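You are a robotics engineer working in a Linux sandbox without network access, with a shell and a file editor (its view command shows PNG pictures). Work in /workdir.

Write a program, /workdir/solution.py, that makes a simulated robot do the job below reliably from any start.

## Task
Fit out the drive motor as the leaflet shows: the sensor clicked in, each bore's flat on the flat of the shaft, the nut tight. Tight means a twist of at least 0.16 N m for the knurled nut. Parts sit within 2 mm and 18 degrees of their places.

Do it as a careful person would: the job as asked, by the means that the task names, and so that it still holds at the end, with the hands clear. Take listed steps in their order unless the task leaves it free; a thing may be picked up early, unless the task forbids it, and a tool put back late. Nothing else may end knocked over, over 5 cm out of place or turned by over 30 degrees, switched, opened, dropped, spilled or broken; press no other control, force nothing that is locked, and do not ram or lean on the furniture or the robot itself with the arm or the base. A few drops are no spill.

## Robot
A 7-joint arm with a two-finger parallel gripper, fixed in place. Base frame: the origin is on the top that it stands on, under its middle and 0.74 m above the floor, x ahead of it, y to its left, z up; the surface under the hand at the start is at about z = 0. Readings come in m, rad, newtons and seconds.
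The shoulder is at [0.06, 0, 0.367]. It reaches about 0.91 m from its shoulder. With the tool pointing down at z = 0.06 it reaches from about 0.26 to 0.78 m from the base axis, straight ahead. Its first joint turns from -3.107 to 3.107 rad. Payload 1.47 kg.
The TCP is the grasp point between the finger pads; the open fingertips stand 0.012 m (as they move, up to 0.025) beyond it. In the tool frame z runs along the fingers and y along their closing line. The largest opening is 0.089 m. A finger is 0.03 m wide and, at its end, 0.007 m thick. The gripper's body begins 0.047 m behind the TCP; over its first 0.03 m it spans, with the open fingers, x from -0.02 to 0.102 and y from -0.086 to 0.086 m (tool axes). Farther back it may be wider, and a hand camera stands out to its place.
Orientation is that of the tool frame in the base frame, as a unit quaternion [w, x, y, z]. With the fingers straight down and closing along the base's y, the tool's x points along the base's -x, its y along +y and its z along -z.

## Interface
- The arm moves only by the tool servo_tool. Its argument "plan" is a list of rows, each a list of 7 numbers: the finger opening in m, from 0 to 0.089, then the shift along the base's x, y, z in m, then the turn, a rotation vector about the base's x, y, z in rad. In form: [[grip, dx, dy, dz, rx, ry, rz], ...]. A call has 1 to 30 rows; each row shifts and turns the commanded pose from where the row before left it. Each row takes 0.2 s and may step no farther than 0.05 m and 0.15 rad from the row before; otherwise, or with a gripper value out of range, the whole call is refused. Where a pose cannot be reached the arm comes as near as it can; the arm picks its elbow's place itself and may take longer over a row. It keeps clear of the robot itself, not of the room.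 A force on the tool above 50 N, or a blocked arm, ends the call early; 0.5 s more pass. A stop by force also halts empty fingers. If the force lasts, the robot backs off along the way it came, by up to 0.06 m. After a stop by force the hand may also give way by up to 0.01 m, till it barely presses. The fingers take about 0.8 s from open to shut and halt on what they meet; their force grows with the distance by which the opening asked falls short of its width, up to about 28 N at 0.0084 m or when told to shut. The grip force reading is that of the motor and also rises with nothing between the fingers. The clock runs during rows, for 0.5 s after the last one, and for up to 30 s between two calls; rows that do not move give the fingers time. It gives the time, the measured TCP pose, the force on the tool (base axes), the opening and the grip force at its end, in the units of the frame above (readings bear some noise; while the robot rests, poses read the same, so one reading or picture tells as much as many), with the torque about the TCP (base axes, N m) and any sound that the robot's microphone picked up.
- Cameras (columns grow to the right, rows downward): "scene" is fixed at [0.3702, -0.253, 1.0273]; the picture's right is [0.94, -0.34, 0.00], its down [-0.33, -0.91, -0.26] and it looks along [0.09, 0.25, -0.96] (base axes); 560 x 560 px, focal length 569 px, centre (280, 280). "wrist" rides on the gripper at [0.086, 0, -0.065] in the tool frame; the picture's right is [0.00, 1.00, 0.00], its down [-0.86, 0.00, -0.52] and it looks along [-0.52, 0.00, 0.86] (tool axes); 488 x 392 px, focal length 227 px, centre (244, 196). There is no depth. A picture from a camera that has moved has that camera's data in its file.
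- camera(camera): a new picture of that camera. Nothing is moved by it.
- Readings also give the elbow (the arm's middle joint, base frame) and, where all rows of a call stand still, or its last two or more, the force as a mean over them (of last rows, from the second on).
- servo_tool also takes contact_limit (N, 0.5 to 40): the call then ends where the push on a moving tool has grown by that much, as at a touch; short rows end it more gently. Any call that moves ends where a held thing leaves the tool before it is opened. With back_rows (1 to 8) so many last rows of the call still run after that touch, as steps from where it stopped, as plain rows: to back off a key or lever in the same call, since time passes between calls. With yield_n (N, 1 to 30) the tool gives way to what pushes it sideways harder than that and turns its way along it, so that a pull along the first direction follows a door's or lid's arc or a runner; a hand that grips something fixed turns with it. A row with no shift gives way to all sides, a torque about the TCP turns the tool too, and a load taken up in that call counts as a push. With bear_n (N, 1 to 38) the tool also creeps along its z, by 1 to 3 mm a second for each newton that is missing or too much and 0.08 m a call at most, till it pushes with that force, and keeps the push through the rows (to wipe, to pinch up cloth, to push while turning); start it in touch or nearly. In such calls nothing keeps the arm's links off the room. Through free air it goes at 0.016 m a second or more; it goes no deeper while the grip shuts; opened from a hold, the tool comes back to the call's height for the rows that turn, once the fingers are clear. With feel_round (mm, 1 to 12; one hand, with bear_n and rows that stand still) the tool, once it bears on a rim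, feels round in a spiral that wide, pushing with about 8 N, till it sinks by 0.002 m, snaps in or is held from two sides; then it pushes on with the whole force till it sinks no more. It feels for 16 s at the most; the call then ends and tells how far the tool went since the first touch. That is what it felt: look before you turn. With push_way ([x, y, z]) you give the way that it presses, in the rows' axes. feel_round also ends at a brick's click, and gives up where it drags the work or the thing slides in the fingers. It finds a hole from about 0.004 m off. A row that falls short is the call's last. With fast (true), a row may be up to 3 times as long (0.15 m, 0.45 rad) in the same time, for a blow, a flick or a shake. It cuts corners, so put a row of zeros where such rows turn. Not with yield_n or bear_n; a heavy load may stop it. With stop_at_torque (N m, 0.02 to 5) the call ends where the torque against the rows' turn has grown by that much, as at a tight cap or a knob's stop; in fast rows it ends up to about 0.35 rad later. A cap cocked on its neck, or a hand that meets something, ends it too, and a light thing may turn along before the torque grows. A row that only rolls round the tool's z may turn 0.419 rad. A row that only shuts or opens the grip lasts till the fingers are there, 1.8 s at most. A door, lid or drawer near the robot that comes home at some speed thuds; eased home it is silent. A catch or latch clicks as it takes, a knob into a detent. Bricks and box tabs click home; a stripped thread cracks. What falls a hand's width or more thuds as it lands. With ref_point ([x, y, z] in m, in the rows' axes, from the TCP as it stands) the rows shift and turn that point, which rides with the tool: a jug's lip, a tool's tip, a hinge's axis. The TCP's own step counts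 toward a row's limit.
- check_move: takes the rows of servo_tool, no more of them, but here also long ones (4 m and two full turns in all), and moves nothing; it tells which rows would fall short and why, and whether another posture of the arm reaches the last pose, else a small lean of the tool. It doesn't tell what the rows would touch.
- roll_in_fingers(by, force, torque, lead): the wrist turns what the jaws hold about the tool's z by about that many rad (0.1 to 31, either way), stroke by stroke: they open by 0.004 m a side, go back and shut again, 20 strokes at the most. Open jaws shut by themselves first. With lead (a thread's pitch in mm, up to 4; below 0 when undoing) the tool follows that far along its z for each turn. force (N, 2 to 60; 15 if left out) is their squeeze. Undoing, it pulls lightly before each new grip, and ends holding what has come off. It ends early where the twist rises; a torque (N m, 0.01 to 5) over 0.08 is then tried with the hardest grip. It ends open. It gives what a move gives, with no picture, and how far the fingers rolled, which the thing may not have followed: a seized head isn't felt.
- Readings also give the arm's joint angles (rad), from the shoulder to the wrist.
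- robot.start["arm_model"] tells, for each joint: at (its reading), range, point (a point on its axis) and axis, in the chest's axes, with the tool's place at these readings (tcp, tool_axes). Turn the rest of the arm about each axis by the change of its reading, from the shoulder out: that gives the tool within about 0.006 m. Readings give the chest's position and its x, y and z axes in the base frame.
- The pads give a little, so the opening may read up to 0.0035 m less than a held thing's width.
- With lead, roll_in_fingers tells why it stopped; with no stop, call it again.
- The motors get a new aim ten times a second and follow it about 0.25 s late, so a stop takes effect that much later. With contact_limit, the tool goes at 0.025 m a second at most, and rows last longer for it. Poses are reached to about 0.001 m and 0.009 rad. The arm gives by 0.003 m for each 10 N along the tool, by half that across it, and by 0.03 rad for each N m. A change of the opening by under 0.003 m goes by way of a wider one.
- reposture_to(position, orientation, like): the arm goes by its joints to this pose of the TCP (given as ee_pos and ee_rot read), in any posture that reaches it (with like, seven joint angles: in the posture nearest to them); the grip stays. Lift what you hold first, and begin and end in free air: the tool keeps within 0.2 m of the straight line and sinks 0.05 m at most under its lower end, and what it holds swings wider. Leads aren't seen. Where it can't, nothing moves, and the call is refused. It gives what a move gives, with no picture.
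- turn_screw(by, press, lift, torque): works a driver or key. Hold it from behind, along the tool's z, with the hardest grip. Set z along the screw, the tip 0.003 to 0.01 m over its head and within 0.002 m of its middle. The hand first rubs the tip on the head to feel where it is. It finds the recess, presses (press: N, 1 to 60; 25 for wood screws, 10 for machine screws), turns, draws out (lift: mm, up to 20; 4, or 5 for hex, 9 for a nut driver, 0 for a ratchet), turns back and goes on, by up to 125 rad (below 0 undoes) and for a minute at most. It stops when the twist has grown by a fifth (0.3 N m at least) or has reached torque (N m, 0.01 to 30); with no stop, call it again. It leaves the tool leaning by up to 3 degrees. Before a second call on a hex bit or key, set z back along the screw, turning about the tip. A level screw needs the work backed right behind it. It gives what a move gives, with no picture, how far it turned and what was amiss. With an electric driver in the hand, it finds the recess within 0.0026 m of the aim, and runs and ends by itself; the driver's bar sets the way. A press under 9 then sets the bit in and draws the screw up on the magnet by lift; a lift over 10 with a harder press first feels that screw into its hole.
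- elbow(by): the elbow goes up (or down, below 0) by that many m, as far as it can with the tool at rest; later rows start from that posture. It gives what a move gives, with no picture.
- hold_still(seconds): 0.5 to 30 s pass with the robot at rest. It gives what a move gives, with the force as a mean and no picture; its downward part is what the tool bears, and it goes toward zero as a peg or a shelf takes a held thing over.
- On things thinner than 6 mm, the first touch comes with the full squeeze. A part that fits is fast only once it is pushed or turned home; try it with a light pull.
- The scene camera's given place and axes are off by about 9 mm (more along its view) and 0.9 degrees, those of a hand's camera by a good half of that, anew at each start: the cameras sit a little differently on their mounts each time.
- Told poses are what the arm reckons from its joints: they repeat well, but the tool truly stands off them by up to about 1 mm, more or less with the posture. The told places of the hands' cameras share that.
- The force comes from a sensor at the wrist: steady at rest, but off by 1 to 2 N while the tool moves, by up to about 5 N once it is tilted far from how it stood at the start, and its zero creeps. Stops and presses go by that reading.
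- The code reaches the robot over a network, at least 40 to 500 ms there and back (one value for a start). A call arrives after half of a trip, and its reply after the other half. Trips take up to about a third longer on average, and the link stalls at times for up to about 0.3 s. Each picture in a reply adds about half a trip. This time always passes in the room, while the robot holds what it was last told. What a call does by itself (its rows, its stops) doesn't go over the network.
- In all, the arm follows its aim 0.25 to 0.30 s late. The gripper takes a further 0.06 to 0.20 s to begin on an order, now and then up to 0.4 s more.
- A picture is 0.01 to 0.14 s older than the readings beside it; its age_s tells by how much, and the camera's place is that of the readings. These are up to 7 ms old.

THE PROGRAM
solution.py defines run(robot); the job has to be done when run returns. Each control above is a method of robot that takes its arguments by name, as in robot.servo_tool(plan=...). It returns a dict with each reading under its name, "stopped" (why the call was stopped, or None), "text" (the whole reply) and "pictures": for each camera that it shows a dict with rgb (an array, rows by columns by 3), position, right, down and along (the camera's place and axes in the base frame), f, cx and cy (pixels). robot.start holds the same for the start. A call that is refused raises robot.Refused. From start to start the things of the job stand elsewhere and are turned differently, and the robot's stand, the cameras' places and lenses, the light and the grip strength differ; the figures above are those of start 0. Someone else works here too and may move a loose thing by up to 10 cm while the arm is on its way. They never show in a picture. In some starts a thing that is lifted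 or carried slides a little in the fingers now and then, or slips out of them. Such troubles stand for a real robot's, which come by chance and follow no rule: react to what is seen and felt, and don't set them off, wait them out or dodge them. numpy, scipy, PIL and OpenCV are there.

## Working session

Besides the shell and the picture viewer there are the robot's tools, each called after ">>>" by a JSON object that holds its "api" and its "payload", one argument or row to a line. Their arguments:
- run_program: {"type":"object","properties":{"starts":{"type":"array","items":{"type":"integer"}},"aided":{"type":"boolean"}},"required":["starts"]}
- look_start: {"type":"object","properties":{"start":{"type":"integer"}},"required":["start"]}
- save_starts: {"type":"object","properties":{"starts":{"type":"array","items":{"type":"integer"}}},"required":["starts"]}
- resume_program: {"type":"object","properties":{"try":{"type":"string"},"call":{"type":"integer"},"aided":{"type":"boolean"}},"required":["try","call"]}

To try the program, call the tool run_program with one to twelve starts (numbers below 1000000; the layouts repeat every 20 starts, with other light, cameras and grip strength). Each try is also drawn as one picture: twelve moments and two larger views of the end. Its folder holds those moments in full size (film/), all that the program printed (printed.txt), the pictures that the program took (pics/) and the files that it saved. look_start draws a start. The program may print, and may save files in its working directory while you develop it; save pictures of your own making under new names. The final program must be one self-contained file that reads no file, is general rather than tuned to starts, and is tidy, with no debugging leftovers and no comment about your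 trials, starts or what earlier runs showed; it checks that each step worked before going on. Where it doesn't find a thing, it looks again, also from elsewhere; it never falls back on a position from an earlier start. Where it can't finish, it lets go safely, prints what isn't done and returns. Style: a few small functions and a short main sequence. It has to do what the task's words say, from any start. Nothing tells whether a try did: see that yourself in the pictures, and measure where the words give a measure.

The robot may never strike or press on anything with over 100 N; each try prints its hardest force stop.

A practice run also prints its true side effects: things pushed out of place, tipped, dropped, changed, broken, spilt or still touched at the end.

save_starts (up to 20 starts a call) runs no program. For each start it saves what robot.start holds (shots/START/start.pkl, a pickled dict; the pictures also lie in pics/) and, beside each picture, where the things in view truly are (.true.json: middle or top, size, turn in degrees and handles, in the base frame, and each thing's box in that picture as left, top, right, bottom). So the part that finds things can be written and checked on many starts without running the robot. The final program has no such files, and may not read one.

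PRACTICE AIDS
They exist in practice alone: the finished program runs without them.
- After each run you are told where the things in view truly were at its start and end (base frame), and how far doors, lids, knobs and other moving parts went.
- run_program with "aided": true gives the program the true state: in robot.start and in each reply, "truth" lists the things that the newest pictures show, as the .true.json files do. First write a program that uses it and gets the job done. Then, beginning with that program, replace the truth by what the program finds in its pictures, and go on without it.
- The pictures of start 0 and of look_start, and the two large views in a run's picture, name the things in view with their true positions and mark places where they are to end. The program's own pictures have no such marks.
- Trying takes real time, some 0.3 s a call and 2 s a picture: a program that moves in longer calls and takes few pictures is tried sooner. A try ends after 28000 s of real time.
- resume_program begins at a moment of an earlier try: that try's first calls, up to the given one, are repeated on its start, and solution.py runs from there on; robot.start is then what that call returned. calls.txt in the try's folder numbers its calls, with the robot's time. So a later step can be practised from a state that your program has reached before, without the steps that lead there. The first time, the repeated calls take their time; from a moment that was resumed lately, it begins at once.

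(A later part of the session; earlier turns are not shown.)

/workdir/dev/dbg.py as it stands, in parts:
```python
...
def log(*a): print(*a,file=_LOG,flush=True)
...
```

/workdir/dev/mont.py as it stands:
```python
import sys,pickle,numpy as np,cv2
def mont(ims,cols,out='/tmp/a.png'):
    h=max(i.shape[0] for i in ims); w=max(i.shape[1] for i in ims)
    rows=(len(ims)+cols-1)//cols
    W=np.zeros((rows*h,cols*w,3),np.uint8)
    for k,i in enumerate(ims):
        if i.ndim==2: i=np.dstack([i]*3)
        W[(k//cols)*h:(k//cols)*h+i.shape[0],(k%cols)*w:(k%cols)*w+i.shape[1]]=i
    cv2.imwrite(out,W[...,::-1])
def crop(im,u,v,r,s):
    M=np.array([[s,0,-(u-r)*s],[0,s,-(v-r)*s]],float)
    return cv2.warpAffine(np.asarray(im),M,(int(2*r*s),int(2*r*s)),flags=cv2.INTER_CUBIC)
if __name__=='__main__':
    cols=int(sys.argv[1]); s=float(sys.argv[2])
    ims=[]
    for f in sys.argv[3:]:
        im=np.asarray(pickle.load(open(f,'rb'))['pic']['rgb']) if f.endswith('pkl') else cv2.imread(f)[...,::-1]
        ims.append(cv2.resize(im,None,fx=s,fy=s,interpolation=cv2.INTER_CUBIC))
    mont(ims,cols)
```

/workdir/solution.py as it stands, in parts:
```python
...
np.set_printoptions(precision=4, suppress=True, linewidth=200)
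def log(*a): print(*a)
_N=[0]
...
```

>>> {"api": "run_program", "payload": {
  "starts": [4,5,6,7,8,9,10,11],
  "aided": true
}}

```text
start 4: the program ran to its end; ended at 527 s after 255 calls; force stops 0; side effects: none; picture: runs/016_start4/film.png
truly, at the start (base frame, m): shaft spacer middle [0.595, -0.111, 0.005], turned -158.0 degrees; magnet disc middle [0.587, 0.025, 0.007], turned -48.0 degrees; cooling fan middle [0.657, -0.157, 0.01], turned -139.0 degrees; iron flywheel middle [0.23, 0.01, 0.012], turned -24.0 degrees; belt pulley middle [0.255, 0.216, 0.01], turned 160.0 degrees; thrust washer middle [0.58, -0.255, 0.014], turned -45.0 degrees; speed sensor middle [0.575, -0.032, 0.012], turned -58.0 degrees; knurled nut middle [0.384, 0.038, 0.007], turned -90.0 degrees; motor leaflet middle [0.643, 0.205, 0.133], turned -42.0 degrees
truly, at the end (base frame, m): cooling fan middle [0.46, -0.063, 0.121], turned -46.0 degrees; iron flywheel middle [0.46, -0.064, 0.143], turned -46.0 degrees; belt pulley middle [0.46, -0.064, 0.165], turned -44.0 degrees; thrust washer middle [0.459, -0.064, 0.177], turned -26.0 degrees; speed sensor middle [0.482, -0.086, 0.097], turned -45.0 degrees; knurled nut middle [0.46, -0.064, 0.187], turned -84.0 degrees; motor leaflet middle [0.643, 0.205, 0.133], turned -42.0 degrees
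is now the measured one
   #60 seen-true(hand axes) [2.1 0.9 0. ] yaw 17.0 q 0 true in hand [ -1.3  -0.5 -59.8] -17.2 tilt 0
knurled nut 0
   guess (array([0.3824, 0.0402]), np.float64(0.975)) (array([0.3846, 0.0396]), np.float64(0.978)) (array([0.3837, 0.0384]), np.float64(0.99)) (array([0.3831, 0.0387]), np.float64(0.988))
   plan knurled nut Grasp(position=array([0.3837, 0.0384, 0.027 ]), yaw=np.float64(6.008416833242373), lean=0.0, width=0.0292, direct=True) 0.0156
   #61 seen-true(hand axes) [0.9 0.5 0. ] yaw 96.8 q 1.0 true in hand [  0.3  -0.6 -77.7] -74.3 tilt 0
   plan knurled nut Grasp(position=array([0.385 , 0.0383, 0.027 ]), yaw=np.float64(6.008416833242373), lean=0.0, width=0.0292, direct=True) 0.016
   gripped: t=350.8 p=[0.3851, 0.0386, 0.0269] F=[0.3, -0.3, 0.0] w=0.0296 q=[0.0, 0.4, 0.0, 2.7, -0.3, 0.0, 0.6]
   #62 seen-true(hand axes) [ 0.9  0.4 -0. ] yaw 96.8 q 0.84 true in hand [ -1.2   0.1 -26.9] -74.4 tilt 0
   carried: t=359.0 p=[0.4614, -0.0648, 0.2264] F=[0.2, 0.0, -0.9] w=0.0296 q=[-0.3, -0.1, 0.1, 2.4, 0.0, 0.8, -0.0]
   #63 seen-true(hand axes) [0.9 0.8 0.1] yaw 96.7 q -1 true in hand [ -1.4  -0.4 -27.4] -74.2 tilt 0
   #63 seen-true(hand axes) [0.8 0.8 0.1] yaw 96.7 q 0.89 true in hand [ -1.4  -0.4 -27.4] -74.2 tilt 0
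   off goal [-0.2433 -0.8893  0.1292] 0.26154649946503544
   down 0.2108: t=361.8 p=[0.4616, -0.0636, 0.219] F=[0.1, 0.0, -1.0] w=0.0296 q=[-0.3, -0.0, 0.1, 2.4, 0.0, 0.8, -0.0] stopped in row 4: the force on the tool changed by as much as was asked; the commanded pose now lies on the row's line, as far along as the tool got
   felt: t=365.4 p=[0.461, -0.0638, 0.2141] F=[0.9, -0.2, 0.2] w=0.0296 q=[-0.3, -0.0, 0.1, 2.4, 0.0, 0.7, -0.0] the tool went since the first touch: [-0.0011, -0.0001, -0.0053] stopped in row 3: it sank and bears again, or is held from two sides; the commanded pose is now the measured one
   rolled: t=428.5 p=[0.46, -0.0636, 0.2104] F=[0.4, -0.2, -0.1] w=0.0448 q=[-0.2, -0.0, 0.0, 2.4, -0.0, 0.7, 2.6] fingers rolled: 18.326 strokes: 7
   rolled: t=489.2 p=[0.4607, -0.0637, 0.2065] F=[0.5, -0.1, -0.3] w=0.0448 q=[-0.1, -0.0, -0.0, 2.4, 0.0, 0.7, 2.6] fingers rolled: 15.708 strokes: 6
   rolled: t=522.7 p=[0.4603, -0.0636, 0.2058] F=[0.3, 0.0, -0.2] w=0.0448 q=[-0.1, -0.0, -0.1, 2.4, 0.0, 0.7, -0.0] fingers rolled: 3.194 strokes: 4 stopped: the twist at the wrist rose to the torque asked for
   #65 seen-true(hand axes) [ 1.1  0.7 -0.5] yaw 97.4 q 0 true in hand [ -0.1   0.2 -54.7] -77.1 tilt 0

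start 5: the program ran to its end; ended at 422 s after 243 calls; force stops 0; side effects: none; picture: runs/016_start5/film.png
truly, at the start (base frame, m): shaft spacer middle [0.112, 0.477, 0.005], turned -30.0 degrees; magnet disc middle [0.487, 0.128, 0.007], turned -143.0 degrees; cooling fan middle [0.494, 0.422, 0.01], turned -172.0 degrees; iron flywheel middle [0.153, 0.286, 0.012], turned 24.0 degrees; belt pulley middle [0.255, 0.423, 0.01], turned 74.0 degrees; thrust washer middle [0.64, 0.23, 0.014], turned 0.0 degrees; speed sensor middle [0.522, 0.266, 0.012], turned -102.0 degrees; knurled nut middle [0.404, 0.133, 0.007], turned 101.0 degrees; motor leaflet middle [0.377, 0.597, 0.133], turned 3.0 degrees
truly, at the end (base frame, m): shaft spacer middle [0.112, 0.477, 0.005], turned -30.0 degrees; magnet disc middle [0.487, 0.128, 0.007], turned -143.0 degrees; cooling fan middle [0.494, 0.422, 0.01], turned -172.0 degrees; iron flywheel middle [0.153, 0.286, 0.012], turned 24.0 degrees; belt pulley middle [0.255, 0.423, 0.01], turned 74.0 degrees; thrust washer middle [0.64, 0.23, 0.014], turned 0.0 degrees; speed sensor middle [0.522, 0.266, 0.012], turned -102.0 degrees; knurled nut middle [0.404, 0.133, 0.007], turned 101.0 degrees; motor leaflet middle [0.377, 0.597, 0.133], turned 3.0 degrees
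.0502] F=[2.2, -0.3, 0.6] w=0.0301 q=[0.0, 0.8, 0.5, 1.9, -0.7, 0.6, -0.4] stopped in row 6: the force on the tool changed by as much as was asked; the commanded pose now lies on the row's line, as far along as the tool got
speed sensor 6
   guess (array([0.5215, 0.2651]), np.float64(0.751)) (array([0.5225, 0.2653]), np.float64(0.679)) (array([0.5215, 0.2655]), np.float64(0.608)) (array([0.5232, 0.2662]), np.float64(0.643))
   plan knurled nut Grasp(position=array([0.5215, 0.2651, 0.027 ]), yaw=np.float64(6.411893702285265), lean=0.0, width=0.0292, direct=True) 0.012
   #68 seen-true(hand axes) [-2.1 -0.4 -0. ] yaw -176.9 q 0.75 true in hand [  1.6   1.4 -76.5] -109.1 tilt 0
   plan speed sensor Grasp(position=array([0.52  , 0.2654, 0.037 ]), yaw=np.float64(1.4156928087908298), lean=0.0, width=0.016, direct=True) 0.0031
   #69 seen-true(hand axes) [-1.3  1.7 -0. ] yaw 178.8 q 0.88 true in hand [  1.1  -2.2 -87.1] 177.1 tilt 0
   plan speed sensor Grasp(position=array([0.5201, 0.265 , 0.037 ]), yaw=np.float64(1.339846392050624), lean=0.0, width=0.016, direct=True) 0.0029
   no grip: t=366.5 p=[0.5215, 0.2644, 0.0506] F=[1.2, -0.9, 1.2] w=0.0301 q=[0.0, 0.8, 0.5, 1.9, -0.6, 0.6, -0.4] stopped in row 7: the force on the tool changed by as much as was asked; the commanded pose now lies on the row's line, as far along as the tool got
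speed sensor 7
   guess (array([0.5212, 0.2654]), np.float64(0.897)) (array([0.5216, 0.2669]), np.float64(0.714)) (array([0.5211, 0.266 ]), np.float64(0.538)) (array([0.5232, 0.2661]), np.float64(0.683))
   plan knurled nut Grasp(position=array([0.5212, 0.2654, 0.027 ]), yaw=np.float64(6.412690833759569), lean=0.0, width=0.0292, direct=True) 0.012
   #77 seen-true(hand axes) [-2.2 -0.2 -0. ] yaw -177.2 q 0.75 true in hand [  0.3   0.2 -77.3] -109.5 tilt 0
   plan speed sensor Grasp(position=array([0.5199, 0.2655, 0.037 ]), yaw=np.float64(1.4097870174598708), lean=0.0, width=0.016, direct=True) 0.003
   #78 seen-true(hand axes) [-1.3  1.6 -0. ] yaw 178.8 q 0.88 true in hand [  0.3  -2.  -86.8] 177.1 tilt 0
   plan speed sensor Grasp(position=array([0.5202, 0.2649, 0.037 ]), yaw=np.float64(1.3412458877739803), lean=0.0, width=0.016, direct=True) 0.003
   no grip: t=416.9 p=[0.5211, 0.2652, 0.0515] F=[1.4, -0.1, 0.7] w=0.0301 q=[0.0, 0.8, 0.5, 1.9, -0.7, 0.6, -0.4] stopped in row 6: the force on the tool changed by as much as was asked; the commanded pose now lies on the row's line, as far along as the tool got
Not done: speed sensor

start 6: the program ran to its end; ended at 487 s after 216 calls; force stops 0; side effects: none; picture: runs/016_start6/film.png
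truly, at the start (base frame, m): shaft spacer middle [0.427, 0.08, 0.005], turned -110.0 degrees; magnet disc middle [0.522, -0.363, 0.007], turned -147.0 degrees; cooling fan middle [0.628, -0.209, 0.01], turned -3.0 degrees; iron flywheel middle [0.304, -0.239, 0.012], turned -7.0 degrees; belt pulley middle [0.244, 0.147, 0.01], turned -56.0 degrees; thrust washer middle [0.58, -0.325, 0.014], turned -45.0 degrees; speed sensor middle [0.479, -0.273, 0.012], turned -13.0 degrees; knurled nut middle [0.471, 0.057, 0.007], turned 39.0 degrees; motor leaflet middle [0.585, 0.144, 0.133], turned -41.0 degrees
truly, at the end (base frame, m): cooling fan middle [0.46, -0.134, 0.121], turned -42.0 degrees; iron flywheel middle [0.46, -0.134, 0.143], turned -45.0 degrees; belt pulley middle [0.46, -0.134, 0.165], turned -45.0 degrees; thrust washer middle [0.46, -0.134, 0.177], turned -32.0 degrees; speed sensor middle [0.482, -0.156, 0.097], turned -45.0 degrees; knurled nut middle [0.46, -0.134, 0.187], turned 105.0 degrees; motor leaflet middle [0.585, 0.144, 0.133], turned -41.0 degrees
went since the first touch: [-0.0023, -0.0004, 0.0002]
   #49 seen-true(hand axes) [-0.2 -1.2  0. ] yaw 13.3 q 0 true in hand [  6.6   4.5 -55.6] -12.1 tilt 0
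knurled nut 0
   guess (array([0.4722, 0.0578]), np.float64(0.954)) (array([0.4715, 0.0583]), np.float64(0.921)) (array([0.4711, 0.0568]), np.float64(0.909))
   plan knurled nut Grasp(position=array([0.4722, 0.0578, 0.027 ]), yaw=np.float64(4.851601327314259), lean=0.0, width=0.0292, direct=True) 0.0154
   #50 seen-true(hand axes) [ 0.9 -0.3  0. ] yaw -31.0 q 0.95 true in hand [  0.5  -0.7 -78. ] 120.9 tilt 0
   plan knurled nut Grasp(position=array([0.4708, 0.0561, 0.027 ]), yaw=np.float64(4.851601327314259), lean=0.0, width=0.0292, direct=True) 0.0154
   gripped: t=305.1 p=[0.4717, 0.0561, 0.027] F=[0.1, -0.2, 0.0] w=0.0297 q=[0.3, 0.5, -0.1, 2.4, 0.3, 0.2, 1.4]
   #51 seen-true(hand axes) [ 0.2 -0.1 -0. ] yaw -31.0 q 0.88 true in hand [ -1.   -0.6 -27. ] 121.1 tilt 0
   carried: t=312.8 p=[0.4599, -0.1353, 0.2257] F=[-0.2, -0.1, -0.7] w=0.0297 q=[0.3, -0.0, -0.6, 2.4, -0.0, 0.8, 0.0]
   #52 seen-true(hand axes) [-0.7 -0.8 -0.2] yaw -31.7 q -1 true in hand [ -0.9  -0.  -26.7] 121.9 tilt 0
   #52 seen-true(hand axes) [-0.8 -0.8 -0.2] yaw -31.7 q 0.97 true in hand [ -0.9  -0.  -26.7] 121.9 tilt 0
   off goal [-1.4458 -0.4599 -0.1809] -0.1564114863741339
   down 0.2108: t=315.5 p=[0.4614, -0.1339, 0.2197] F=[-0.7, -0.4, -0.2] w=0.0297 q=[0.3, 0.0, -0.6, 2.4, 0.0, 0.8, -0.0] stopped in row 3: the force on the tool changed by as much as was asked; the commanded pose now lies on the row's line, as far along as the tool got
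   felt: t=319.2 p=[0.4603, -0.1345, 0.2145] F=[0.1, -0.7, 0.6] w=0.0297 q=[0.3, 0.0, -0.6, 2.4, 0.0, 0.7, 0.0] the tool went since the first touch: [-0.001, 0.0, -0.0051] stopped in row 3: it sank and bears again, or is held from two sides; the commanded pose is now the measured one
   rolled: t=381.5 p=[0.4596, -0.1343, 0.2098] F=[0.1, -0.2, 0.3] w=0.0449 q=[-0.0, 0.0, -0.3, 2.4, 0.0, 0.7, 2.6] fingers rolled: 18.326 strokes: 7
   rolled: t=441.3 p=[0.4596, -0.1345, 0.207] F=[-0.2, -0.2, 0.1] w=0.0449 q=[-0.1, 0.0, -0.2, 2.4, 0.0, 0.7, 2.6] fingers rolled: 15.708 strokes: 6
   rolled: t=483.2 p=[0.4599, -0.1343, 0.2063] F=[-0.4, -0.3, 0.0] w=0.0449 q=[-0.2, 0.0, -0.2, 2.4, 0.0, 0.7, -1.0] fingers rolled: 3.613 strokes: 5 stopped: the twist at the wrist rose to the torque asked for
   #54 seen-true(hand axes) [-1.1 -0.4 -0.5] yaw -33.6 q 0 true in hand [  0.3  -0.3 -55. ] 64.5 tilt 0

start 7: the program ran to its end; ended at 489 s after 214 calls; force stops 0; side effects: none; picture: runs/016_start7/film.png
truly, at the start (base frame, m): shaft spacer middle [0.27, 0.331, 0.005], turned -105.0 degrees; magnet disc middle [0.618, 0.291, 0.007], turned -99.0 degrees; cooling fan middle [0.406, 0.469, 0.01], turned 175.0 degrees; iron flywheel middle [0.291, 0.065, 0.012], turned 77.0 degrees; belt pulley middle [0.442, 0.179, 0.01], turned 103.0 degrees; thrust washer middle [0.573, 0.403, 0.014], turned 45.0 degrees; speed sensor middle [0.342, 0.402, 0.012], turned 48.0 degrees; knurled nut middle [0.21, 0.231, 0.007], turned 25.0 degrees
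truly, at the end (base frame, m): cooling fan middle [0.381, 0.283, 0.121], turned 45.0 degrees; iron flywheel middle [0.382, 0.283, 0.143], turned 46.0 degrees; belt pulley middle [0.382, 0.283, 0.165], turned 44.0 degrees; speed sensor middle [0.404, 0.305, 0.097], turned 45.0 degrees; knurled nut middle [0.382, 0.283, 0.187], turned 16.0 degrees; motor leaflet middle [0.154, 0.505, 0.133], turned 46.0 degrees
commanded pose now lies on the row's line, as far along as the tool got
   felt: t=293.9 p=[0.3822, 0.2826, 0.1996] F=[0.1, 0.2, 0.6] w=0.0252 q=[0.6, 0.1, 0.1, 2.4, -0.0, 0.7, -0.0] the tool went since the first touch: [-0.0004, -0.0009, 0.0001] stopped in row 3: it sank and bears again, or is held from two sides; the commanded pose is now the measured one
   #49 seen-true(hand axes) [-0.6  0.3  0. ] yaw -9.8 q 0 true in hand [ -0.6  -0.5 -60.2] 9.5 tilt 0
knurled nut 0
   guess (array([0.2086, 0.229 ]), np.float64(0.886)) (array([0.2077, 0.2304]), np.float64(0.813)) (array([0.2076, 0.2284]), np.float64(0.858))
   plan knurled nut Grasp(position=array([0.2086, 0.229 , 0.027 ]), yaw=np.float64(7.147545427064616), lean=0.0, width=0.0292, direct=True) 0.0126
   #50 seen-true(hand axes) [-0.9 -0.5 -0. ] yaw 32.0 q 0.97 true in hand [  2.    0.7 -77.3] -24.4 tilt 0
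   plan knurled nut Grasp(position=array([0.2098, 0.2299, 0.027 ]), yaw=np.float64(7.147545427064616), lean=0.0, width=0.0292, direct=True) 0.0138
   gripped: t=311.4 p=[0.2103, 0.2295, 0.0271] F=[-0.6, 0.2, 0.8] w=0.0299 q=[1.0, 0.4, -0.1, 2.8, -0.5, -0.1, 0.5]
   #51 seen-true(hand axes) [-2.  -0.6 -0. ] yaw 32.0 q 0.88 true in hand [  1.6   0.4 -27.1] -24.8 tilt 0
   carried: t=318.7 p=[0.3807, 0.2822, 0.226] F=[-0.1, -0.1, -0.4] w=0.0299 q=[0.3, 0.0, 0.4, 2.4, 0.0, 0.8, 0.0]
   #52 seen-true(hand axes) [-1.5  0.1 -0.2] yaw 31.3 q -1 true in hand [  1.5  -0.3 -27. ] -24.1 tilt 0
   #52 seen-true(hand axes) [-1.6  0.  -0.2] yaw 31.3 q 0.81 true in hand [  1.5  -0.3 -27. ] -24.1 tilt 0
   off goal [-0.5411  0.1246 -0.204 ] -0.21801178566159388
   down 0.2111: t=321.9 p=[0.3809, 0.2821, 0.2147] F=[-0.4, -0.5, 0.8] w=0.0299 q=[0.3, 0.0, 0.4, 2.4, -0.0, 0.8, 0.0] stopped in row 4: the force on the tool changed by as much as was asked; the commanded pose now lies on the row's line, as far along as the tool got
   rolled: t=386.4 p=[0.3816, 0.2824, 0.2097] F=[0.0, 0.1, 0.4] w=0.0449 q=[0.4, 0.0, 0.3, 2.4, -0.0, 0.7, 2.6] fingers rolled: 18.326 strokes: 7
   rolled: t=448.5 p=[0.3813, 0.2828, 0.2074] F=[0.2, 0.2, 0.7] w=0.0449 q=[0.4, 0.0, 0.3, 2.4, -0.0, 0.7, 2.7] fingers rolled: 15.708 strokes: 6
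   rolled: t=484.7 p=[0.3816, 0.283, 0.2063] F=[-0.1, 0.2, 1.0] w=0.0449 q=[0.3, 0.0, 0.4, 2.4, -0.0, 0.7, -0.5] fingers rolled: 3.822 strokes: 4 stopped: the twist at the wrist rose to the torque asked for
   #54 seen-true(hand axes) [-1.3  0.3 -0.5] yaw 32.5 q 0 true in hand [ -0.1  -0.9 -55.5] -57.6 tilt 0

start 8: the program ran to its end; ended at 359 s after 222 calls; force stops 0; side effects: none; picture: runs/016_start8/film.png
truly, at the start (base frame, m): shaft spacer middle [0.538, 0.098, 0.005], turned 35.0 degrees; magnet disc middle [0.656, -0.373, 0.007], turned -8.0 degrees; cooling fan middle [0.741, -0.139, 0.01], turned 108.0 degrees; iron flywheel middle [0.352, 0.23, 0.012], turned 166.0 degrees; belt pulley middle [0.367, -0.127, 0.01], turned -155.0 degrees; thrust washer middle [0.615, -0.29, 0.014], turned -45.0 degrees; speed sensor middle [0.39, 0.007, 0.012], turned 70.0 degrees; knurled nut middle [0.317, 0.027, 0.007], turned -25.0 degrees; motor leaflet middle [0.647, 0.196, 0.133], turned -43.0 degrees
truly, at the end (base frame, m): magnet disc middle [0.495, -0.099, 0.105], turned -32.0 degrees; cooling fan middle [0.741, -0.139, 0.01], turned 108.0 degrees; belt pulley middle [0.367, -0.127, 0.01], turned -155.0 degrees; thrust washer middle [0.615, -0.29, 0.014], turned -45.0 degrees; speed sensor middle [0.517, -0.121, 0.097], turned -45.0 degrees; knurled nut middle [0.317, 0.027, 0.007], turned -25.0 degrees
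rray([0.4626, 0.1054]), np.float64(0.973)) (array([0.4636, 0.1059]), np.float64(0.978))
   plan shaft spacer Grasp(position=array([0.4636, 0.1059, 0.027 ]), yaw=np.float64(0.25663669834017105), lean=0.0, width=0.0196, direct=True) 0.0376
   #28 seen-true(hand axes) [0.6 0.  0. ] yaw -16.3 q 1.0 true in hand [ -1.1  -0.3 -76.2] 16.4 tilt 0
   plan shaft spacer Grasp(position=array([0.4636, 0.1052, 0.027 ]), yaw=np.float64(0.25663669834017105), lean=0.0, width=0.0196, direct=True) 0.0371
   gripped: t=158.2 p=[0.4636, 0.1049, 0.0271] F=[0.5, 0.3, 0.6] w=0.0201 q=[-0.2, 0.6, 0.3, 2.4, -0.7, 0.3, 0.5]
   #29 seen-true(hand axes) [-0.1 -0.2  0. ] yaw -16.3 q 0.98 true in hand [ -0.6   0.3 -27.1] 16.1 tilt 0
   carried: t=165.7 p=[0.4966, -0.0977, 0.2262] F=[0.0, -0.2, -0.1] w=0.0201 q=[-0.7, 0.1, 0.5, 2.3, -0.0, 0.8, 0.0]
   #30 seen-true(hand axes) [-0.3  0.8  0.1] yaw -16.0 q -1 true in hand [ -0.5  -0.4 -27.2] 15.9 tilt 0
   #30 seen-true(hand axes) [-0.4  0.8  0.1] yaw -16.0 q 0.89 true in hand [ -0.5  -0.4 -27.2] 15.9 tilt 0
   off goal [0.1658 1.3859 0.1226] -0.0314402100697005
   down 0.1490: t=172.2 p=[0.4963, -0.0994, 0.1481] F=[-0.3, 0.2, -0.3] w=0.0201 q=[-0.7, 0.3, 0.5, 2.3, -0.2, 0.6, 0.2]
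   #32 seen-true(hand axes) [0.5 0.6 0. ] yaw -9.0 q 0 true in hand [  -1.7    0.  -146.9] 8.9 tilt 0
magnet disc 0
   guess (array([ 0.6538, -0.3686]), np.float64(0.853)) (array([ 0.6525, -0.3678]), np.float64(0.8)) (array([ 0.6536, -0.3681]), np.float64(0.53))
   plan magnet disc Grasp(position=array([ 0.6538, -0.3686,  0.0305]), yaw=np.float64(-0.5555131588194103), lean=0.0, width=0.0236, direct=np.True_) 0.045
   #33 seen-true(hand axes) [0.1 0.4 0. ] yaw 0.0 q 0.79 true in hand [  3.8  -2.7 -81.7] 23.7 tilt 0
   plan magnet disc Grasp(position=array([ 0.6542, -0.3714,  0.0319]), yaw=np.float64(-0.5555131588194104), lean=0.1, width=0.0236, direct=np.True_) 0.0451
   gripped: t=191.8 p=[0.6544, -0.3713, 0.0328] F=[0.2, 0.0, 0.1] w=0.0231 q=[-0.7, 1.2, 0.3, 1.1, -0.3, 0.8, 0.2]
   #34 seen-true(hand axes) [-0.1  0.9  0. ] yaw 2.0 q 0.64 true in hand [  2.3  -0.6 -32.8] 23.7 tilt 0
   carried: t=200.4 p=[0.4947, -0.0958, 0.2322] F=[0.0, 0.2, -0.1] w=0.0 q=[-0.6, 0.0, 0.4, 2.3, -0.1, 0.7, 1.1] stopped in row 3: the held thing left the tool; the commanded pose is now the measured one
magnet disc 1
   guess
magnet disc 2
   guess
magnet disc 3
   guess
magnet disc 4
   guess
magnet disc 5
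   guess
magnet disc 6
   guess
magnet disc 7
   guess
Not done: magnet disc

start 9: the program ran to its end; ended at 513 s after 222 calls; force stops 0; side effects: none; picture: runs/016_start9/film.png
truly, at the start (base frame, m): shaft spacer middle [0.254, -0.091, 0.005], turned 27.0 degrees; magnet disc middle [0.497, -0.16, 0.007], turned 153.0 degrees; cooling fan middle [0.718, -0.283, 0.01], turned -179.0 degrees; iron flywheel middle [0.42, 0.13, 0.012], turned 136.0 degrees; belt pulley middle [0.274, 0.02, 0.01], turned -154.0 degrees; thrust washer middle [0.544, -0.219, 0.014], turned -45.0 degrees; speed sensor middle [0.326, 0.079, 0.012], turned 121.0 degrees; knurled nut middle [0.319, -0.066, 0.007], turned -160.0 degrees
truly, at the end (base frame, m): iron flywheel middle [0.424, -0.028, 0.143], turned -44.0 degrees; belt pulley middle [0.424, -0.028, 0.165], turned -47.0 degrees; knurled nut middle [0.424, -0.028, 0.187], turned -16.0 degrees; motor leaflet middle [0.581, 0.274, 0.133], turned -43.0 degrees
0.1, -0.1, -0.2, 2.6, -0.0, 0.7, 0.0]
   #51 seen-true(hand axes) [-0.6 -1.   0. ] yaw 19.7 q 0 true in hand [  0.4   0.  -58.6] -19.6 tilt 0
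knurled nut 0
   guess (array([ 0.3181, -0.0656]), np.float64(0.965)) (array([ 0.3181, -0.0679]), np.float64(0.964)) (array([ 0.3189, -0.0677]), np.float64(0.872))
   plan knurled nut Grasp(position=array([ 0.3181, -0.0656,  0.027 ]), yaw=np.float64(3.6781613856303217), lean=0.0, width=0.0292, direct=True) 0.0085
   #52 seen-true(hand axes) [0.1 0.2 0. ] yaw 145.7 q 0.86 true in hand [ -0.4   1.1 -77.4] -10.5 tilt 0
   plan knurled nut Grasp(position=array([ 0.319 , -0.0662,  0.027 ]), yaw=np.float64(3.6781613856303217), lean=0.0, width=0.0292, direct=True) 0.0081
   gripped: t=335.4 p=[0.3186, -0.0661, 0.0271] F=[0.9, -0.3, -0.2] w=0.0292 q=[-0.2, 0.4, -0.1, 2.9, -0.4, -0.1, 2.6]
   #53 seen-true(hand axes) [-0.4 -0.3  0. ] yaw 145.7 q 0.72 true in hand [ -0.4   0.1 -27.1] -11.1 tilt 0
   carried: t=346.0 p=[0.4246, -0.0286, 0.2252] F=[0.7, 0.0, -0.8] w=0.0292 q=[-0.1, -0.2, 0.0, 2.6, 0.0, 0.8, -0.0]
   #54 seen-true(hand axes) [-0.1 -0.6  0.3] yaw 146.3 q -1 true in hand [ -1.6  -0.5 -27.2] -11.6 tilt 0
   #54 seen-true(hand axes) [-0.1 -0.6  0.3] yaw 146.3 q 0.94 true in hand [ -1.6  -0.5 -27.2] -11.6 tilt 0
   off goal [-1.398  -0.6022 -0.7222] 0.21467170032245117
   down 0.2108: t=349.0 p=[0.4262, -0.0284, 0.219] F=[-1.7, 0.6, 0.1] w=0.0292 q=[-0.1, -0.2, 0.0, 2.6, 0.0, 0.8, -0.0] stopped in row 4: the force on the tool changed by as much as was asked; the commanded pose now lies on the row's line, as far along as the tool got
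   felt: t=352.9 p=[0.4255, -0.0286, 0.2149] F=[1.3, 0.0, 0.0] w=0.0296 q=[-0.1, -0.2, 0.0, 2.6, 0.0, 0.7, -0.0] the tool went since the first touch: [-0.0011, 0.0003, -0.0051] stopped in row 3: it sank and bears again, or is held from two sides; the commanded pose is now the measured one
   rolled: t=416.0 p=[0.4246, -0.0281, 0.2107] F=[0.5, 0.0, -0.3] w=0.0448 q=[-0.3, -0.2, 0.2, 2.6, 0.1, 0.7, 2.8] fingers rolled: 18.5 strokes: 7
   rolled: t=476.2 p=[0.4242, -0.028, 0.2072] F=[0.4, -0.2, -0.2] w=0.0448 q=[-0.3, -0.2, 0.2, 2.6, 0.0, 0.7, 2.8] fingers rolled: 15.708 strokes: 6
   rolled: t=509.3 p=[0.4247, -0.0282, 0.2059] F=[0.6, -0.2, 0.2] w=0.0448 q=[-0.1, -0.2, -0.0, 2.6, -0.0, 0.7, 0.0] fingers rolled: 3.194 strokes: 4 stopped: the twist at the wrist rose to the torque asked for
   #56 seen-true(hand axes) [ 0.4 -1.  -0.5] yaw 146.1 q 0 true in hand [  0.6   0.2 -55.2] -10.7 tilt 0

start 10: the program ran to its end; ended at 496 s after 219 calls; force stops 0; side effects: none; picture: runs/016_start10/film.png
truly, at the start (base frame, m): shaft spacer middle [0.435, -0.029, 0.005], turned -6.0 degrees; magnet disc middle [0.67, -0.314, 0.007], turned -112.0 degrees; cooling fan middle [0.514, -0.481, 0.01], turned 77.0 degrees; iron flywheel middle [0.28, -0.02, 0.012], turned -35.0 degrees; belt pulley middle [0.403, 0.033, 0.01], turned -53.0 degrees; thrust washer middle [0.58, -0.396, 0.014], turned -45.0 degrees; speed sensor middle [0.564, -0.304, 0.012], turned 99.0 degrees; knurled nut middle [0.284, -0.148, 0.007], turned -103.0 degrees; motor leaflet middle [0.618, 0.065, 0.133], turned -50.0 degrees
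truly, at the end (base frame, m): iron flywheel middle [0.459, -0.205, 0.143], turned -49.0 degrees; belt pulley middle [0.46, -0.205, 0.165], turned -44.0 degrees; knurled nut middle [0.46, -0.205, 0.187], turned -94.0 degrees; motor leaflet middle [0.618, 0.065, 0.133], turned -50.0 degrees
rue(hand axes) [0.1 0.5 0. ] yaw 11.2 q 0 true in hand [ 11.8  -2.8 -53.4] -10.6 tilt 0
knurled nut 0
   guess (array([ 0.283 , -0.1465]), np.float64(0.66)) (array([ 0.2837, -0.147 ]), np.float64(0.843)) (array([ 0.2835, -0.1462]), np.float64(0.952)) (array([ 0.2837, -0.1468]), np.float64(0.815))
   plan knurled nut Grasp(position=array([ 0.2835, -0.1462,  0.027 ]), yaw=np.float64(-0.5792772819564752), lean=0.0, width=0.0292, direct=True) 0.024
   #50 seen-true(hand axes) [-0.1  0.4 -0. ] yaw 69.8 q 0.95 true in hand [  1.1  -1.  -77.7] -69.9 tilt 0
   plan knurled nut Grasp(position=array([ 0.2841, -0.1476,  0.027 ]), yaw=np.float64(-0.5792772819564752), lean=0.0, width=0.0292, direct=True) 0.024
   gripped: t=319.7 p=[0.2846, -0.1478, 0.0266] F=[-0.2, -0.6, -0.5] w=0.0299 q=[-0.6, 0.4, 0.1, 2.9, 0.3, -0.1, -0.2]
   #51 seen-true(hand axes) [-1.   1.2 -0. ] yaw 69.8 q 0.75 true in hand [  0.4   0.1 -26.6] -69.8 tilt 0
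   carried: t=326.4 p=[0.4596, -0.2053, 0.2258] F=[-0.1, -0.4, -1.0] w=0.0299 q=[-0.2, 0.1, -0.3, 2.3, 0.0, 0.8, -0.0]
   #52 seen-true(hand axes) [-0.3  0.6  0.3] yaw 70.2 q -1 true in hand [  0.2   0.4 -26.8] -70.2 tilt 0
   #52 seen-true(hand axes) [-0.4  0.5  0.3] yaw 70.2 q 0.81 true in hand [  0.2   0.4 -26.8] -70.2 tilt 0
   off goal [-0.4492  0.2587  0.3338] 0.25108044921427164
   down 0.2104: t=329.5 p=[0.4607, -0.206, 0.2193] F=[-0.4, -0.5, -1.2] w=0.0299 q=[-0.2, 0.1, -0.3, 2.3, 0.0, 0.8, -0.0] stopped in row 4: the force on the tool changed by as much as was asked; the commanded pose now lies on the row's line, as far along as the tool got
   felt: t=333.4 p=[0.4597, -0.2055, 0.2138] F=[0.2, -0.9, 0.0] w=0.0299 q=[-0.2, 0.1, -0.3, 2.3, 0.0, 0.8, -0.0] the tool went since the first touch: [-0.0011, 0.0006, -0.0052] stopped in row 3: it sank and bears again, or is held from two sides; the commanded pose is now the measured one
   rolled: t=396.5 p=[0.4597, -0.2052, 0.2094] F=[-0.4, -0.1, -0.5] w=0.0449 q=[-0.1, 0.1, -0.4, 2.3, 0.1, 0.8, 2.7] fingers rolled: 18.5 strokes: 7
   rolled: t=457.6 p=[0.4601, -0.2058, 0.2063] F=[-0.4, -0.2, -0.2] w=0.0449 q=[-0.1, 0.1, -0.4, 2.3, 0.1, 0.8, 2.7] fingers rolled: 15.708 strokes: 6
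   rolled: t=491.9 p=[0.4595, -0.2054, 0.2051] F=[-0.3, -0.2, -0.2] w=0.0449 q=[-0.3, 0.1, -0.2, 2.3, 0.0, 0.8, -0.6] fingers rolled: 3.595 strokes: 4 stopped: the twist at the wrist rose to the torque asked for
   #54 seen-true(hand axes) [ 0.4  0.4 -0.5] yaw 67.0 q 0 true in hand [  0.7   0.1 -55.1] -99.7 tilt 0

start 11: the program ran to its end; ended at 632 s after 282 calls; force stops 0; side effects: none; picture: runs/016_start11/film.png
truly, at the start (base frame, m): shaft spacer middle [0.321, 0.445, 0.005], turned -150.0 degrees; magnet disc middle [0.305, 0.653, 0.007], turned 120.0 degrees; cooling fan middle [0.384, 0.372, 0.01], turned 117.0 degrees; iron flywheel middle [0.16, 0.272, 0.012], turned 75.0 degrees; belt pulley middle [0.025, 0.395, 0.01], turned 19.0 degrees; thrust washer middle [0.361, 0.615, 0.014], turned 45.0 degrees; speed sensor middle [0.255, 0.445, 0.012], turned 81.0 degrees; knurled nut middle [0.023, 0.516, 0.007], turned -178.0 degrees
truly, at the end (base frame, m): iron flywheel middle [0.17, 0.495, 0.143], turned 48.0 degrees; belt pulley middle [0.17, 0.495, 0.165], turned 46.0 degrees; knurled nut middle [0.17, 0.495, 0.187], turned 141.0 degrees; motor leaflet middle [-0.05, 0.703, 0.133], turned 38.0 degrees
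the tool went since the first touch: [0.0001, -0.0003, -0.0154] stopped in row 3: it sank and bears again, or is held from two sides; the commanded pose is now the measured one
   #65 seen-true(hand axes) [ 1.3 -0.1  0. ] yaw 18.3 q 0 true in hand [ -2.   -0.2 -60.6] -18.8 tilt 0
knurled nut 0
   guess (array([0.0246, 0.5168]), np.float64(0.912)) (array([0.0233, 0.5177]), np.float64(0.879)) (array([0.0225, 0.5171]), np.float64(0.903))
   plan knurled nut Grasp(position=array([0.0246, 0.5168, 0.027 ]), yaw=np.float64(1.9009381418050337), lean=0.0, width=0.0292, direct=True) 0.0165
   #66 seen-true(hand axes) [ 0.6 -1.4  0. ] yaw -88.1 q 1.0 true in hand [ -0.6   1.4 -76.3] 73.2 tilt 0
   plan knurled nut Grasp(position=array([0.0242, 0.517 , 0.027 ]), yaw=np.float64(1.9009381418050337), lean=0.0, width=0.0292, direct=True) 0.017
   gripped: t=444.2 p=[0.0234, 0.517, 0.0267] F=[-0.1, -0.1, 0.3] w=0.0296 q=[1.9, 0.7, -0.2, 2.0, 0.4, 0.4, -0.5]
   #67 seen-true(hand axes) [ 0.3 -1.5  0. ] yaw -88.1 q 0.98 true in hand [ -0.8   0.7 -26.7] 72.8 tilt 0
   carried: t=451.8 p=[0.1695, 0.4969, 0.2262] F=[-0.1, -0.2, -0.6] w=0.0296 q=[1.9, 0.3, -0.6, 2.0, 0.2, 0.9, -0.1]
   #68 seen-true(hand axes) [ 0.9 -0.6  1.2] yaw -90.8 q -1 true in hand [ -1.    0.3 -28.2] 75.5 tilt 0
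   #68 seen-true(hand axes) [ 2.5 -0.6  1.2] yaw -90.8 q 0.78 true in hand [ -1.    0.3 -28.2] 75.5 tilt 0
   off goal [-0.2299  2.0986  0.2397] 0.04182732295817394
   down 0.2103: t=455.2 p=[0.1697, 0.4958, 0.2157] F=[0.2, 0.3, 0.6] w=0.0296 q=[1.9, 0.3, -0.6, 2.0, 0.2, 0.9, -0.2] stopped in row 4: the force on the tool changed by as much as was asked; the commanded pose now lies on the row's line, as far along as the tool got
   felt: t=473.7 p=[0.1704, 0.4946, 0.2135] F=[0.4, 0.6, 7.6] w=0.0296 q=[1.8, 0.3, -0.5, 2.1, 0.2, 0.8, -0.2] the tool went since the first touch: [0.0004, -0.0015, -0.0023]
   rolled: t=540.2 p=[0.1699, 0.4949, 0.2119] F=[-0.4, -0.3, 0.1] w=0.0448 q=[2.1, 0.4, -0.8, 2.1, 0.4, 0.9, 3.1] fingers rolled: 19.024 strokes: 7
   rolled: t=602.0 p=[0.17, 0.4944, 0.2093] F=[-0.4, -0.3, -0.1] w=0.0448 q=[2.1, 0.4, -0.8, 2.0, 0.4, 0.9, 3.1] fingers rolled: 15.708 strokes: 6
   rolled: t=626.8 p=[0.1701, 0.4947, 0.2082] F=[-0.4, -0.1, 0.0] w=0.0448 q=[1.9, 0.3, -0.5, 2.1, 0.2, 0.8, 2.1] fingers rolled: 2.321 strokes: 3 stopped: the twist at the wrist rose to the torque asked for
   #70 seen-true(hand axes) [-0.8  1.  -0.5] yaw -78.8 q 0 true in hand [ -0.1   0.5 -54.9] -164.9 tilt 0
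```

```bash
cd /workdir && sed -i 's/^def log(\*a): print(\*a)/_LOG=open("log.txt","w")\ndef log(*a): print(*a,file=_LOG,flush=True)/' dev/dbg.py && cat > dev/show.sh <<'E'
f=$1/log.txt; [ -f $f ] || f=$1/printed.txt
grep -v "^   plan\|^   guess" $f | sed -e 's/the force on the tool changed by as much as was asked/TOUCH/; s/; the commanded pose.*//; s/(hand axes)//; s/the tool went since the first touch/went/; s/it sank and bears again, or is held from two sides/SANK/; s/np.float64//g; s/array//g; s/ q=\[[^]]*\]//; s/stopped in //' | cut -c1-${2:-190}
E
cat > dev/events.py <<'E'
import sys,re,os,numpy as np
def vec(s): return np.array(s.replace(',',' ').split(),float)
for run in sys.argv[1:]:
    f=run+'/log.txt' if os.path.exists(run+'/log.txt') else run+'/printed.txt'
    out=[];cur=None;g=None;last=None
    for l in open(f):
        m=re.match(r'(\w+ \w+) (\d+)$',l.strip())
        if m and not l.startswith(' '): cur=[m.group(1).split()[1]+m.group(2)];out.append(cur);g=None;continue
        if cur is None: continue
        m=re.search(r'\) \[([^\]]*)\] yaw (\S+) q (\S+) true in hand \[([^\]]*)\] (\S+) tilt (\d+)',l)
        if m:
            h=np.r_[vec(m.group(4)),float(m.group(5))];q=float(m.group(3))
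            if last=='gripped': g=h
            elif q==-1 and g is not None:
                d=h-g; d[3]=(d[3]+180)%360-180
                if np.linalg.norm(d[:3])>2.2 or abs(d[3])>3.5 or int(m.group(6))>2: cur.append(f'SLID{d.round(1)}t{m.group(6)}')
            elif 0<q<0.35: cur.append(f'q{q}')
            if 0<q and abs((float(m.group(2))+90)%180-90)>6 and cur[0][:3] in('dis','fan','fly','pul','sen'): cur.append('yaw'+m.group(2))
            if q==0 and np.linalg.norm(vec(m.group(1)))>3: cur.append('OFF['+m.group(1)+']')
            last=None
        m=re.match(r'   ([a-z ]+)[ \d.]*: t=\S+ p=\[([^\]]*)\]',l)
        if m:
            last=k=m.group(1).strip();p=vec(m.group(2))
            if 'left the tool' in l: cur.append('LEFT'+str(p.round(2))+re.search(r'row \d+',l).group(0))
            elif k in('no grip','travel failed'): cur.append(k.upper()+f'@{p[2]:.3f}')
            elif k=='felt': cur.append('f' if 'sank' in l else 'F')
            elif k=='set down': cur.append('aside')
            elif k not in('gripped','carried','down','rolled'): cur.append(k)
        if l.startswith('   note'): cur.append(l[8:].strip())
    print(run.split('/')[-1],' | '.join(' '.join(c) for c in out))
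E
python3 dev/events.py runs/015_* runs/016_*; sh dev/show.sh runs/016_start5 | head -12;  sh dev/show.sh runs/016_start6 | grep -A14 "washer 0"; sh dev/show.sh runs/016_start10 | grep -A14 "washer 0"
```

```text
015_start1 sensor0 yaw-7.3 | spacer0 | disc0 | fan0 | flywheel0 f | pulley0 | washer0 q0.28 f | nut0
015_start2 sensor0 f | spacer0 | disc0 | fan0 | flywheel0 LEFT[ 0.27 -0.25  0.27]row 2 | flywheel1 | pulley0 | washer0 | nut0 aside | nut1 f
015_start3 sensor0 f | spacer0 OFF[64.9 16.2  0. ] | spacer1 | spacer2 | spacer3 | spacer4 | spacer5 | spacer6 | spacer7
016_start10 sensor0 yaw173.7 f | spacer0 | disc0 | fan0 | flywheel0 SLID[ 0.9  0.9 -2.7 -0.1]t3 f | pulley0 | washer0 F | nut0 f
016_start11 sensor0 aside | sensor1 LEFT[0.19 0.52 0.27]row 8 | sensor2 aside | sensor3 SLID[ 0.7 -0.6 -2.5  0.6]t0 | spacer0 | disc0 | fan0 SLID[ 2.5 -0.4 -2.2  0.6]t3 | flywheel0 | pulley0 | washer0 f | nut0 F
016_start4 sensor0 | spacer0 | disc0 q0.02 yaw-100.0 | disc1 | fan0 | flywheel0 yaw7.0 SLID[  1.9  -0.1 -10.    4.9]t7 q0.27 yaw12.0 aside | flywheel1 | pulley0 | washer0 f | nut0 f
016_start5 sensor0 NO GRIP@0.051 | sensor1 NO GRIP@0.052 | sensor2 NO GRIP@0.051 | sensor3 NO GRIP@0.051 | sensor4 NO GRIP@0.051 | sensor5 NO GRIP@0.050 | sensor6 NO GRIP@0.051 | sensor7 NO GRIP@0.051
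016_start6 sensor0 f | spacer0 | disc0 | fan0 | flywheel0 | pulley0 | washer0 F | nut0 f
016_start7 sensor0 f | spacer0 | disc0 | fan0 | flywheel0 | pulley0 | washer0 f | nut0
016_start8 sensor0 f | spacer0 NO GRIP@0.027 | spacer1 | disc0 LEFT[ 0.49 -0.1   0.23]row 3 | disc1 | disc2 | disc3 | disc4 | disc5 | disc6 | disc7
016_start9 sensor0 f | spacer0 | disc0 | fan0 | flywheel0 | pulley0 | washer0 | nut0 f
spot [0.416 0.28  0.   ] 0.6483470797538757
spot2 [0.416 0.276 0.   ] 0.5959311723709106
motor [ 0.4189  0.2796 -0.      0.0014] [-0.0005 -0.0017 -0.0045  0.0019 -0.0006 -0.003 ] 0.8791390728476821
speed sensor 0
   #14 seen-true [-1.8 -0.2 -0. ] yaw -176.7 q 0.79 true in hand [ -0.3   0.9 -77.2] -109.5 tilt 0
   #15 seen-true [-1.4  1.1 -0. ] yaw 179.7 q 0.85 true in hand [  0.2  -1.9 -86.6] 176.8 tilt 0
   no grip: t=68.1 p=[0.5216, 0.2647, 0.051] F=[1.0, 0.3, 0.4] w=0.0301 row 6: TOUCH
speed sensor 1
   #23 seen-true [-1.7 -0.3 -0. ] yaw -177.1 q 0.79 true in hand [ -1.7   0.9 -77.4] -109.1 tilt 0
   #24 seen-true [-1.4  1.5 -0. ] yaw 178.3 q 0.9 true in hand [  0.9  -1.7 -86.2] 177.2 tilt 0
   no grip: t=116.0 p=[0.5209, 0.2643, 0.052] F=[0.3, 0.1, 0.2] w=0.0296 row 6: TOUCH
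speed sensor 2
thrust washer 0
   #45 seen-true [-0.1 -1.5 -0. ] yaw 12.9 q 0.47 true in hand [  2.    0.9 -73.4] -13.0 tilt 0
   gripped: t=258.6 p=[0.5791, -0.3256, 0.035] F=[-0.1, 0.1, 0.0] w=0.0255
   #46 seen-true [ 0.1 -0.5 -0. ] yaw 11.9 q 0.78 true in hand [  0.1  -0.4 -23. ] -12.0 tilt 0
   carried: t=265.4 p=[0.4594, -0.1348, 0.2215] F=[-0.3, 0.0, -0.4] w=0.0255
   #47 seen-true [-0.7 -0.9 -0.3] yaw 12.5 q -1 true in hand [  0.6   0.  -22.5] -12.5 tilt 1
   #47 seen-true [-0.7 -0.9 -0.3] yaw 12.5 q 0.81 true in hand [  0.6   0.  -22.5] -12.5 tilt 1
   off goal [-0.3757 -0.5752 -0.3239] 0.23764769053609852
   down 0.1977: t=268.2 p=[0.4603, -0.1342, 0.2152] F=[0.1, -0.1, -0.2] w=0.0255 row 4: TOUCH
   felt: t=287.4 p=[0.4575, -0.135, 0.2] F=[5.8, 1.2, 5.1] w=0.0255 went: [-0.0023, -0.0004, 0.0002]
   #49 seen-true [-0.2 -1.2  0. ] yaw 13.3 q 0 true in hand [  6.6   4.5 -55.6] -12.1 tilt 0
knurled nut 0
   #50 seen-true [ 0.9 -0.3  0. ] yaw -31.0 q 0.95 true in hand [  0.5  -0.7 -78. ] 120.9 tilt 0
   gripped: t=305.1 p=[0.4717, 0.0561, 0.027] F=[0.1, -0.2, 0.0] w=0.0297
   #51 seen-true [ 0.2 -0.1 -0. ] yaw -31.0 q 0.88 true in hand [ -1.   -0.6 -27. ] 121.1 tilt 0
thrust washer 0
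   #45 seen-true [-0.2  0.5 -0. ] yaw 7.8 q 0.55 true in hand [  0.8  -0.9 -73.1] -7.6 tilt 0
   gripped: t=273.0 p=[0.5805, -0.3958, 0.0345] F=[0.1, -0.3, -0.3] w=0.0255
   #46 seen-true [-0.6  0.5 -0. ] yaw 7.8 q 0.67 true in hand [ -0.1   0.9 -22.5] -7.6 tilt 0
   carried: t=280.1 p=[0.4595, -0.2057, 0.2221] F=[-0.1, -0.2, -0.6] w=0.0255
   #47 seen-true [0.1 1.3 0.4] yaw 7.9 q -1 true in hand [ -0.3  -0.5 -23.1] -7.7 tilt 1
   #47 seen-true [0.2 1.2 0.4] yaw 7.9 q 0.61 true in hand [ -0.3  -0.5 -23.1] -7.7 tilt 1
   off goal [-0.6106 -0.4343  0.445 ] -0.22897579695319348
   down 0.1976: t=283.0 p=[0.4601, -0.2057, 0.2147] F=[-0.6, -0.1, -0.8] w=0.0255 row 4: TOUCH
   felt: t=302.3 p=[0.4576, -0.2044, 0.1996] F=[9.4, -10.9, 3.9] w=0.0255 went: [-0.0027, 0.0014, -0.0002]
   #49 seen-true [0.1 0.5 0. ] yaw 11.2 q 0 true in hand [ 11.8  -2.8 -53.4] -10.6 tilt 0
knurled nut 0
   #50 seen-true [-0.1  0.4 -0. ] yaw 69.8 q 0.95 true in hand [  1.1  -1.  -77.7] -69.9 tilt 0
   gripped: t=319.7 p=[0.2846, -0.1478, 0.0266] F=[-0.2, -0.6, -0.5] w=0.0299
   #51 seen-true [-1.   1.2 -0. ] yaw 69.8 q 0.75 true in hand [  0.4   0.1 -26.6] -69.8 tilt 0
```

```bash
cd /workdir && python3 dev/mont.py 3 1.0 runs/016_start5/d_01[4-6]_*.pkl runs/016_start6/d_04[789]*.pkl  runs/016_start10/d_04[789]*.pkl
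```

```text
(no output)
```

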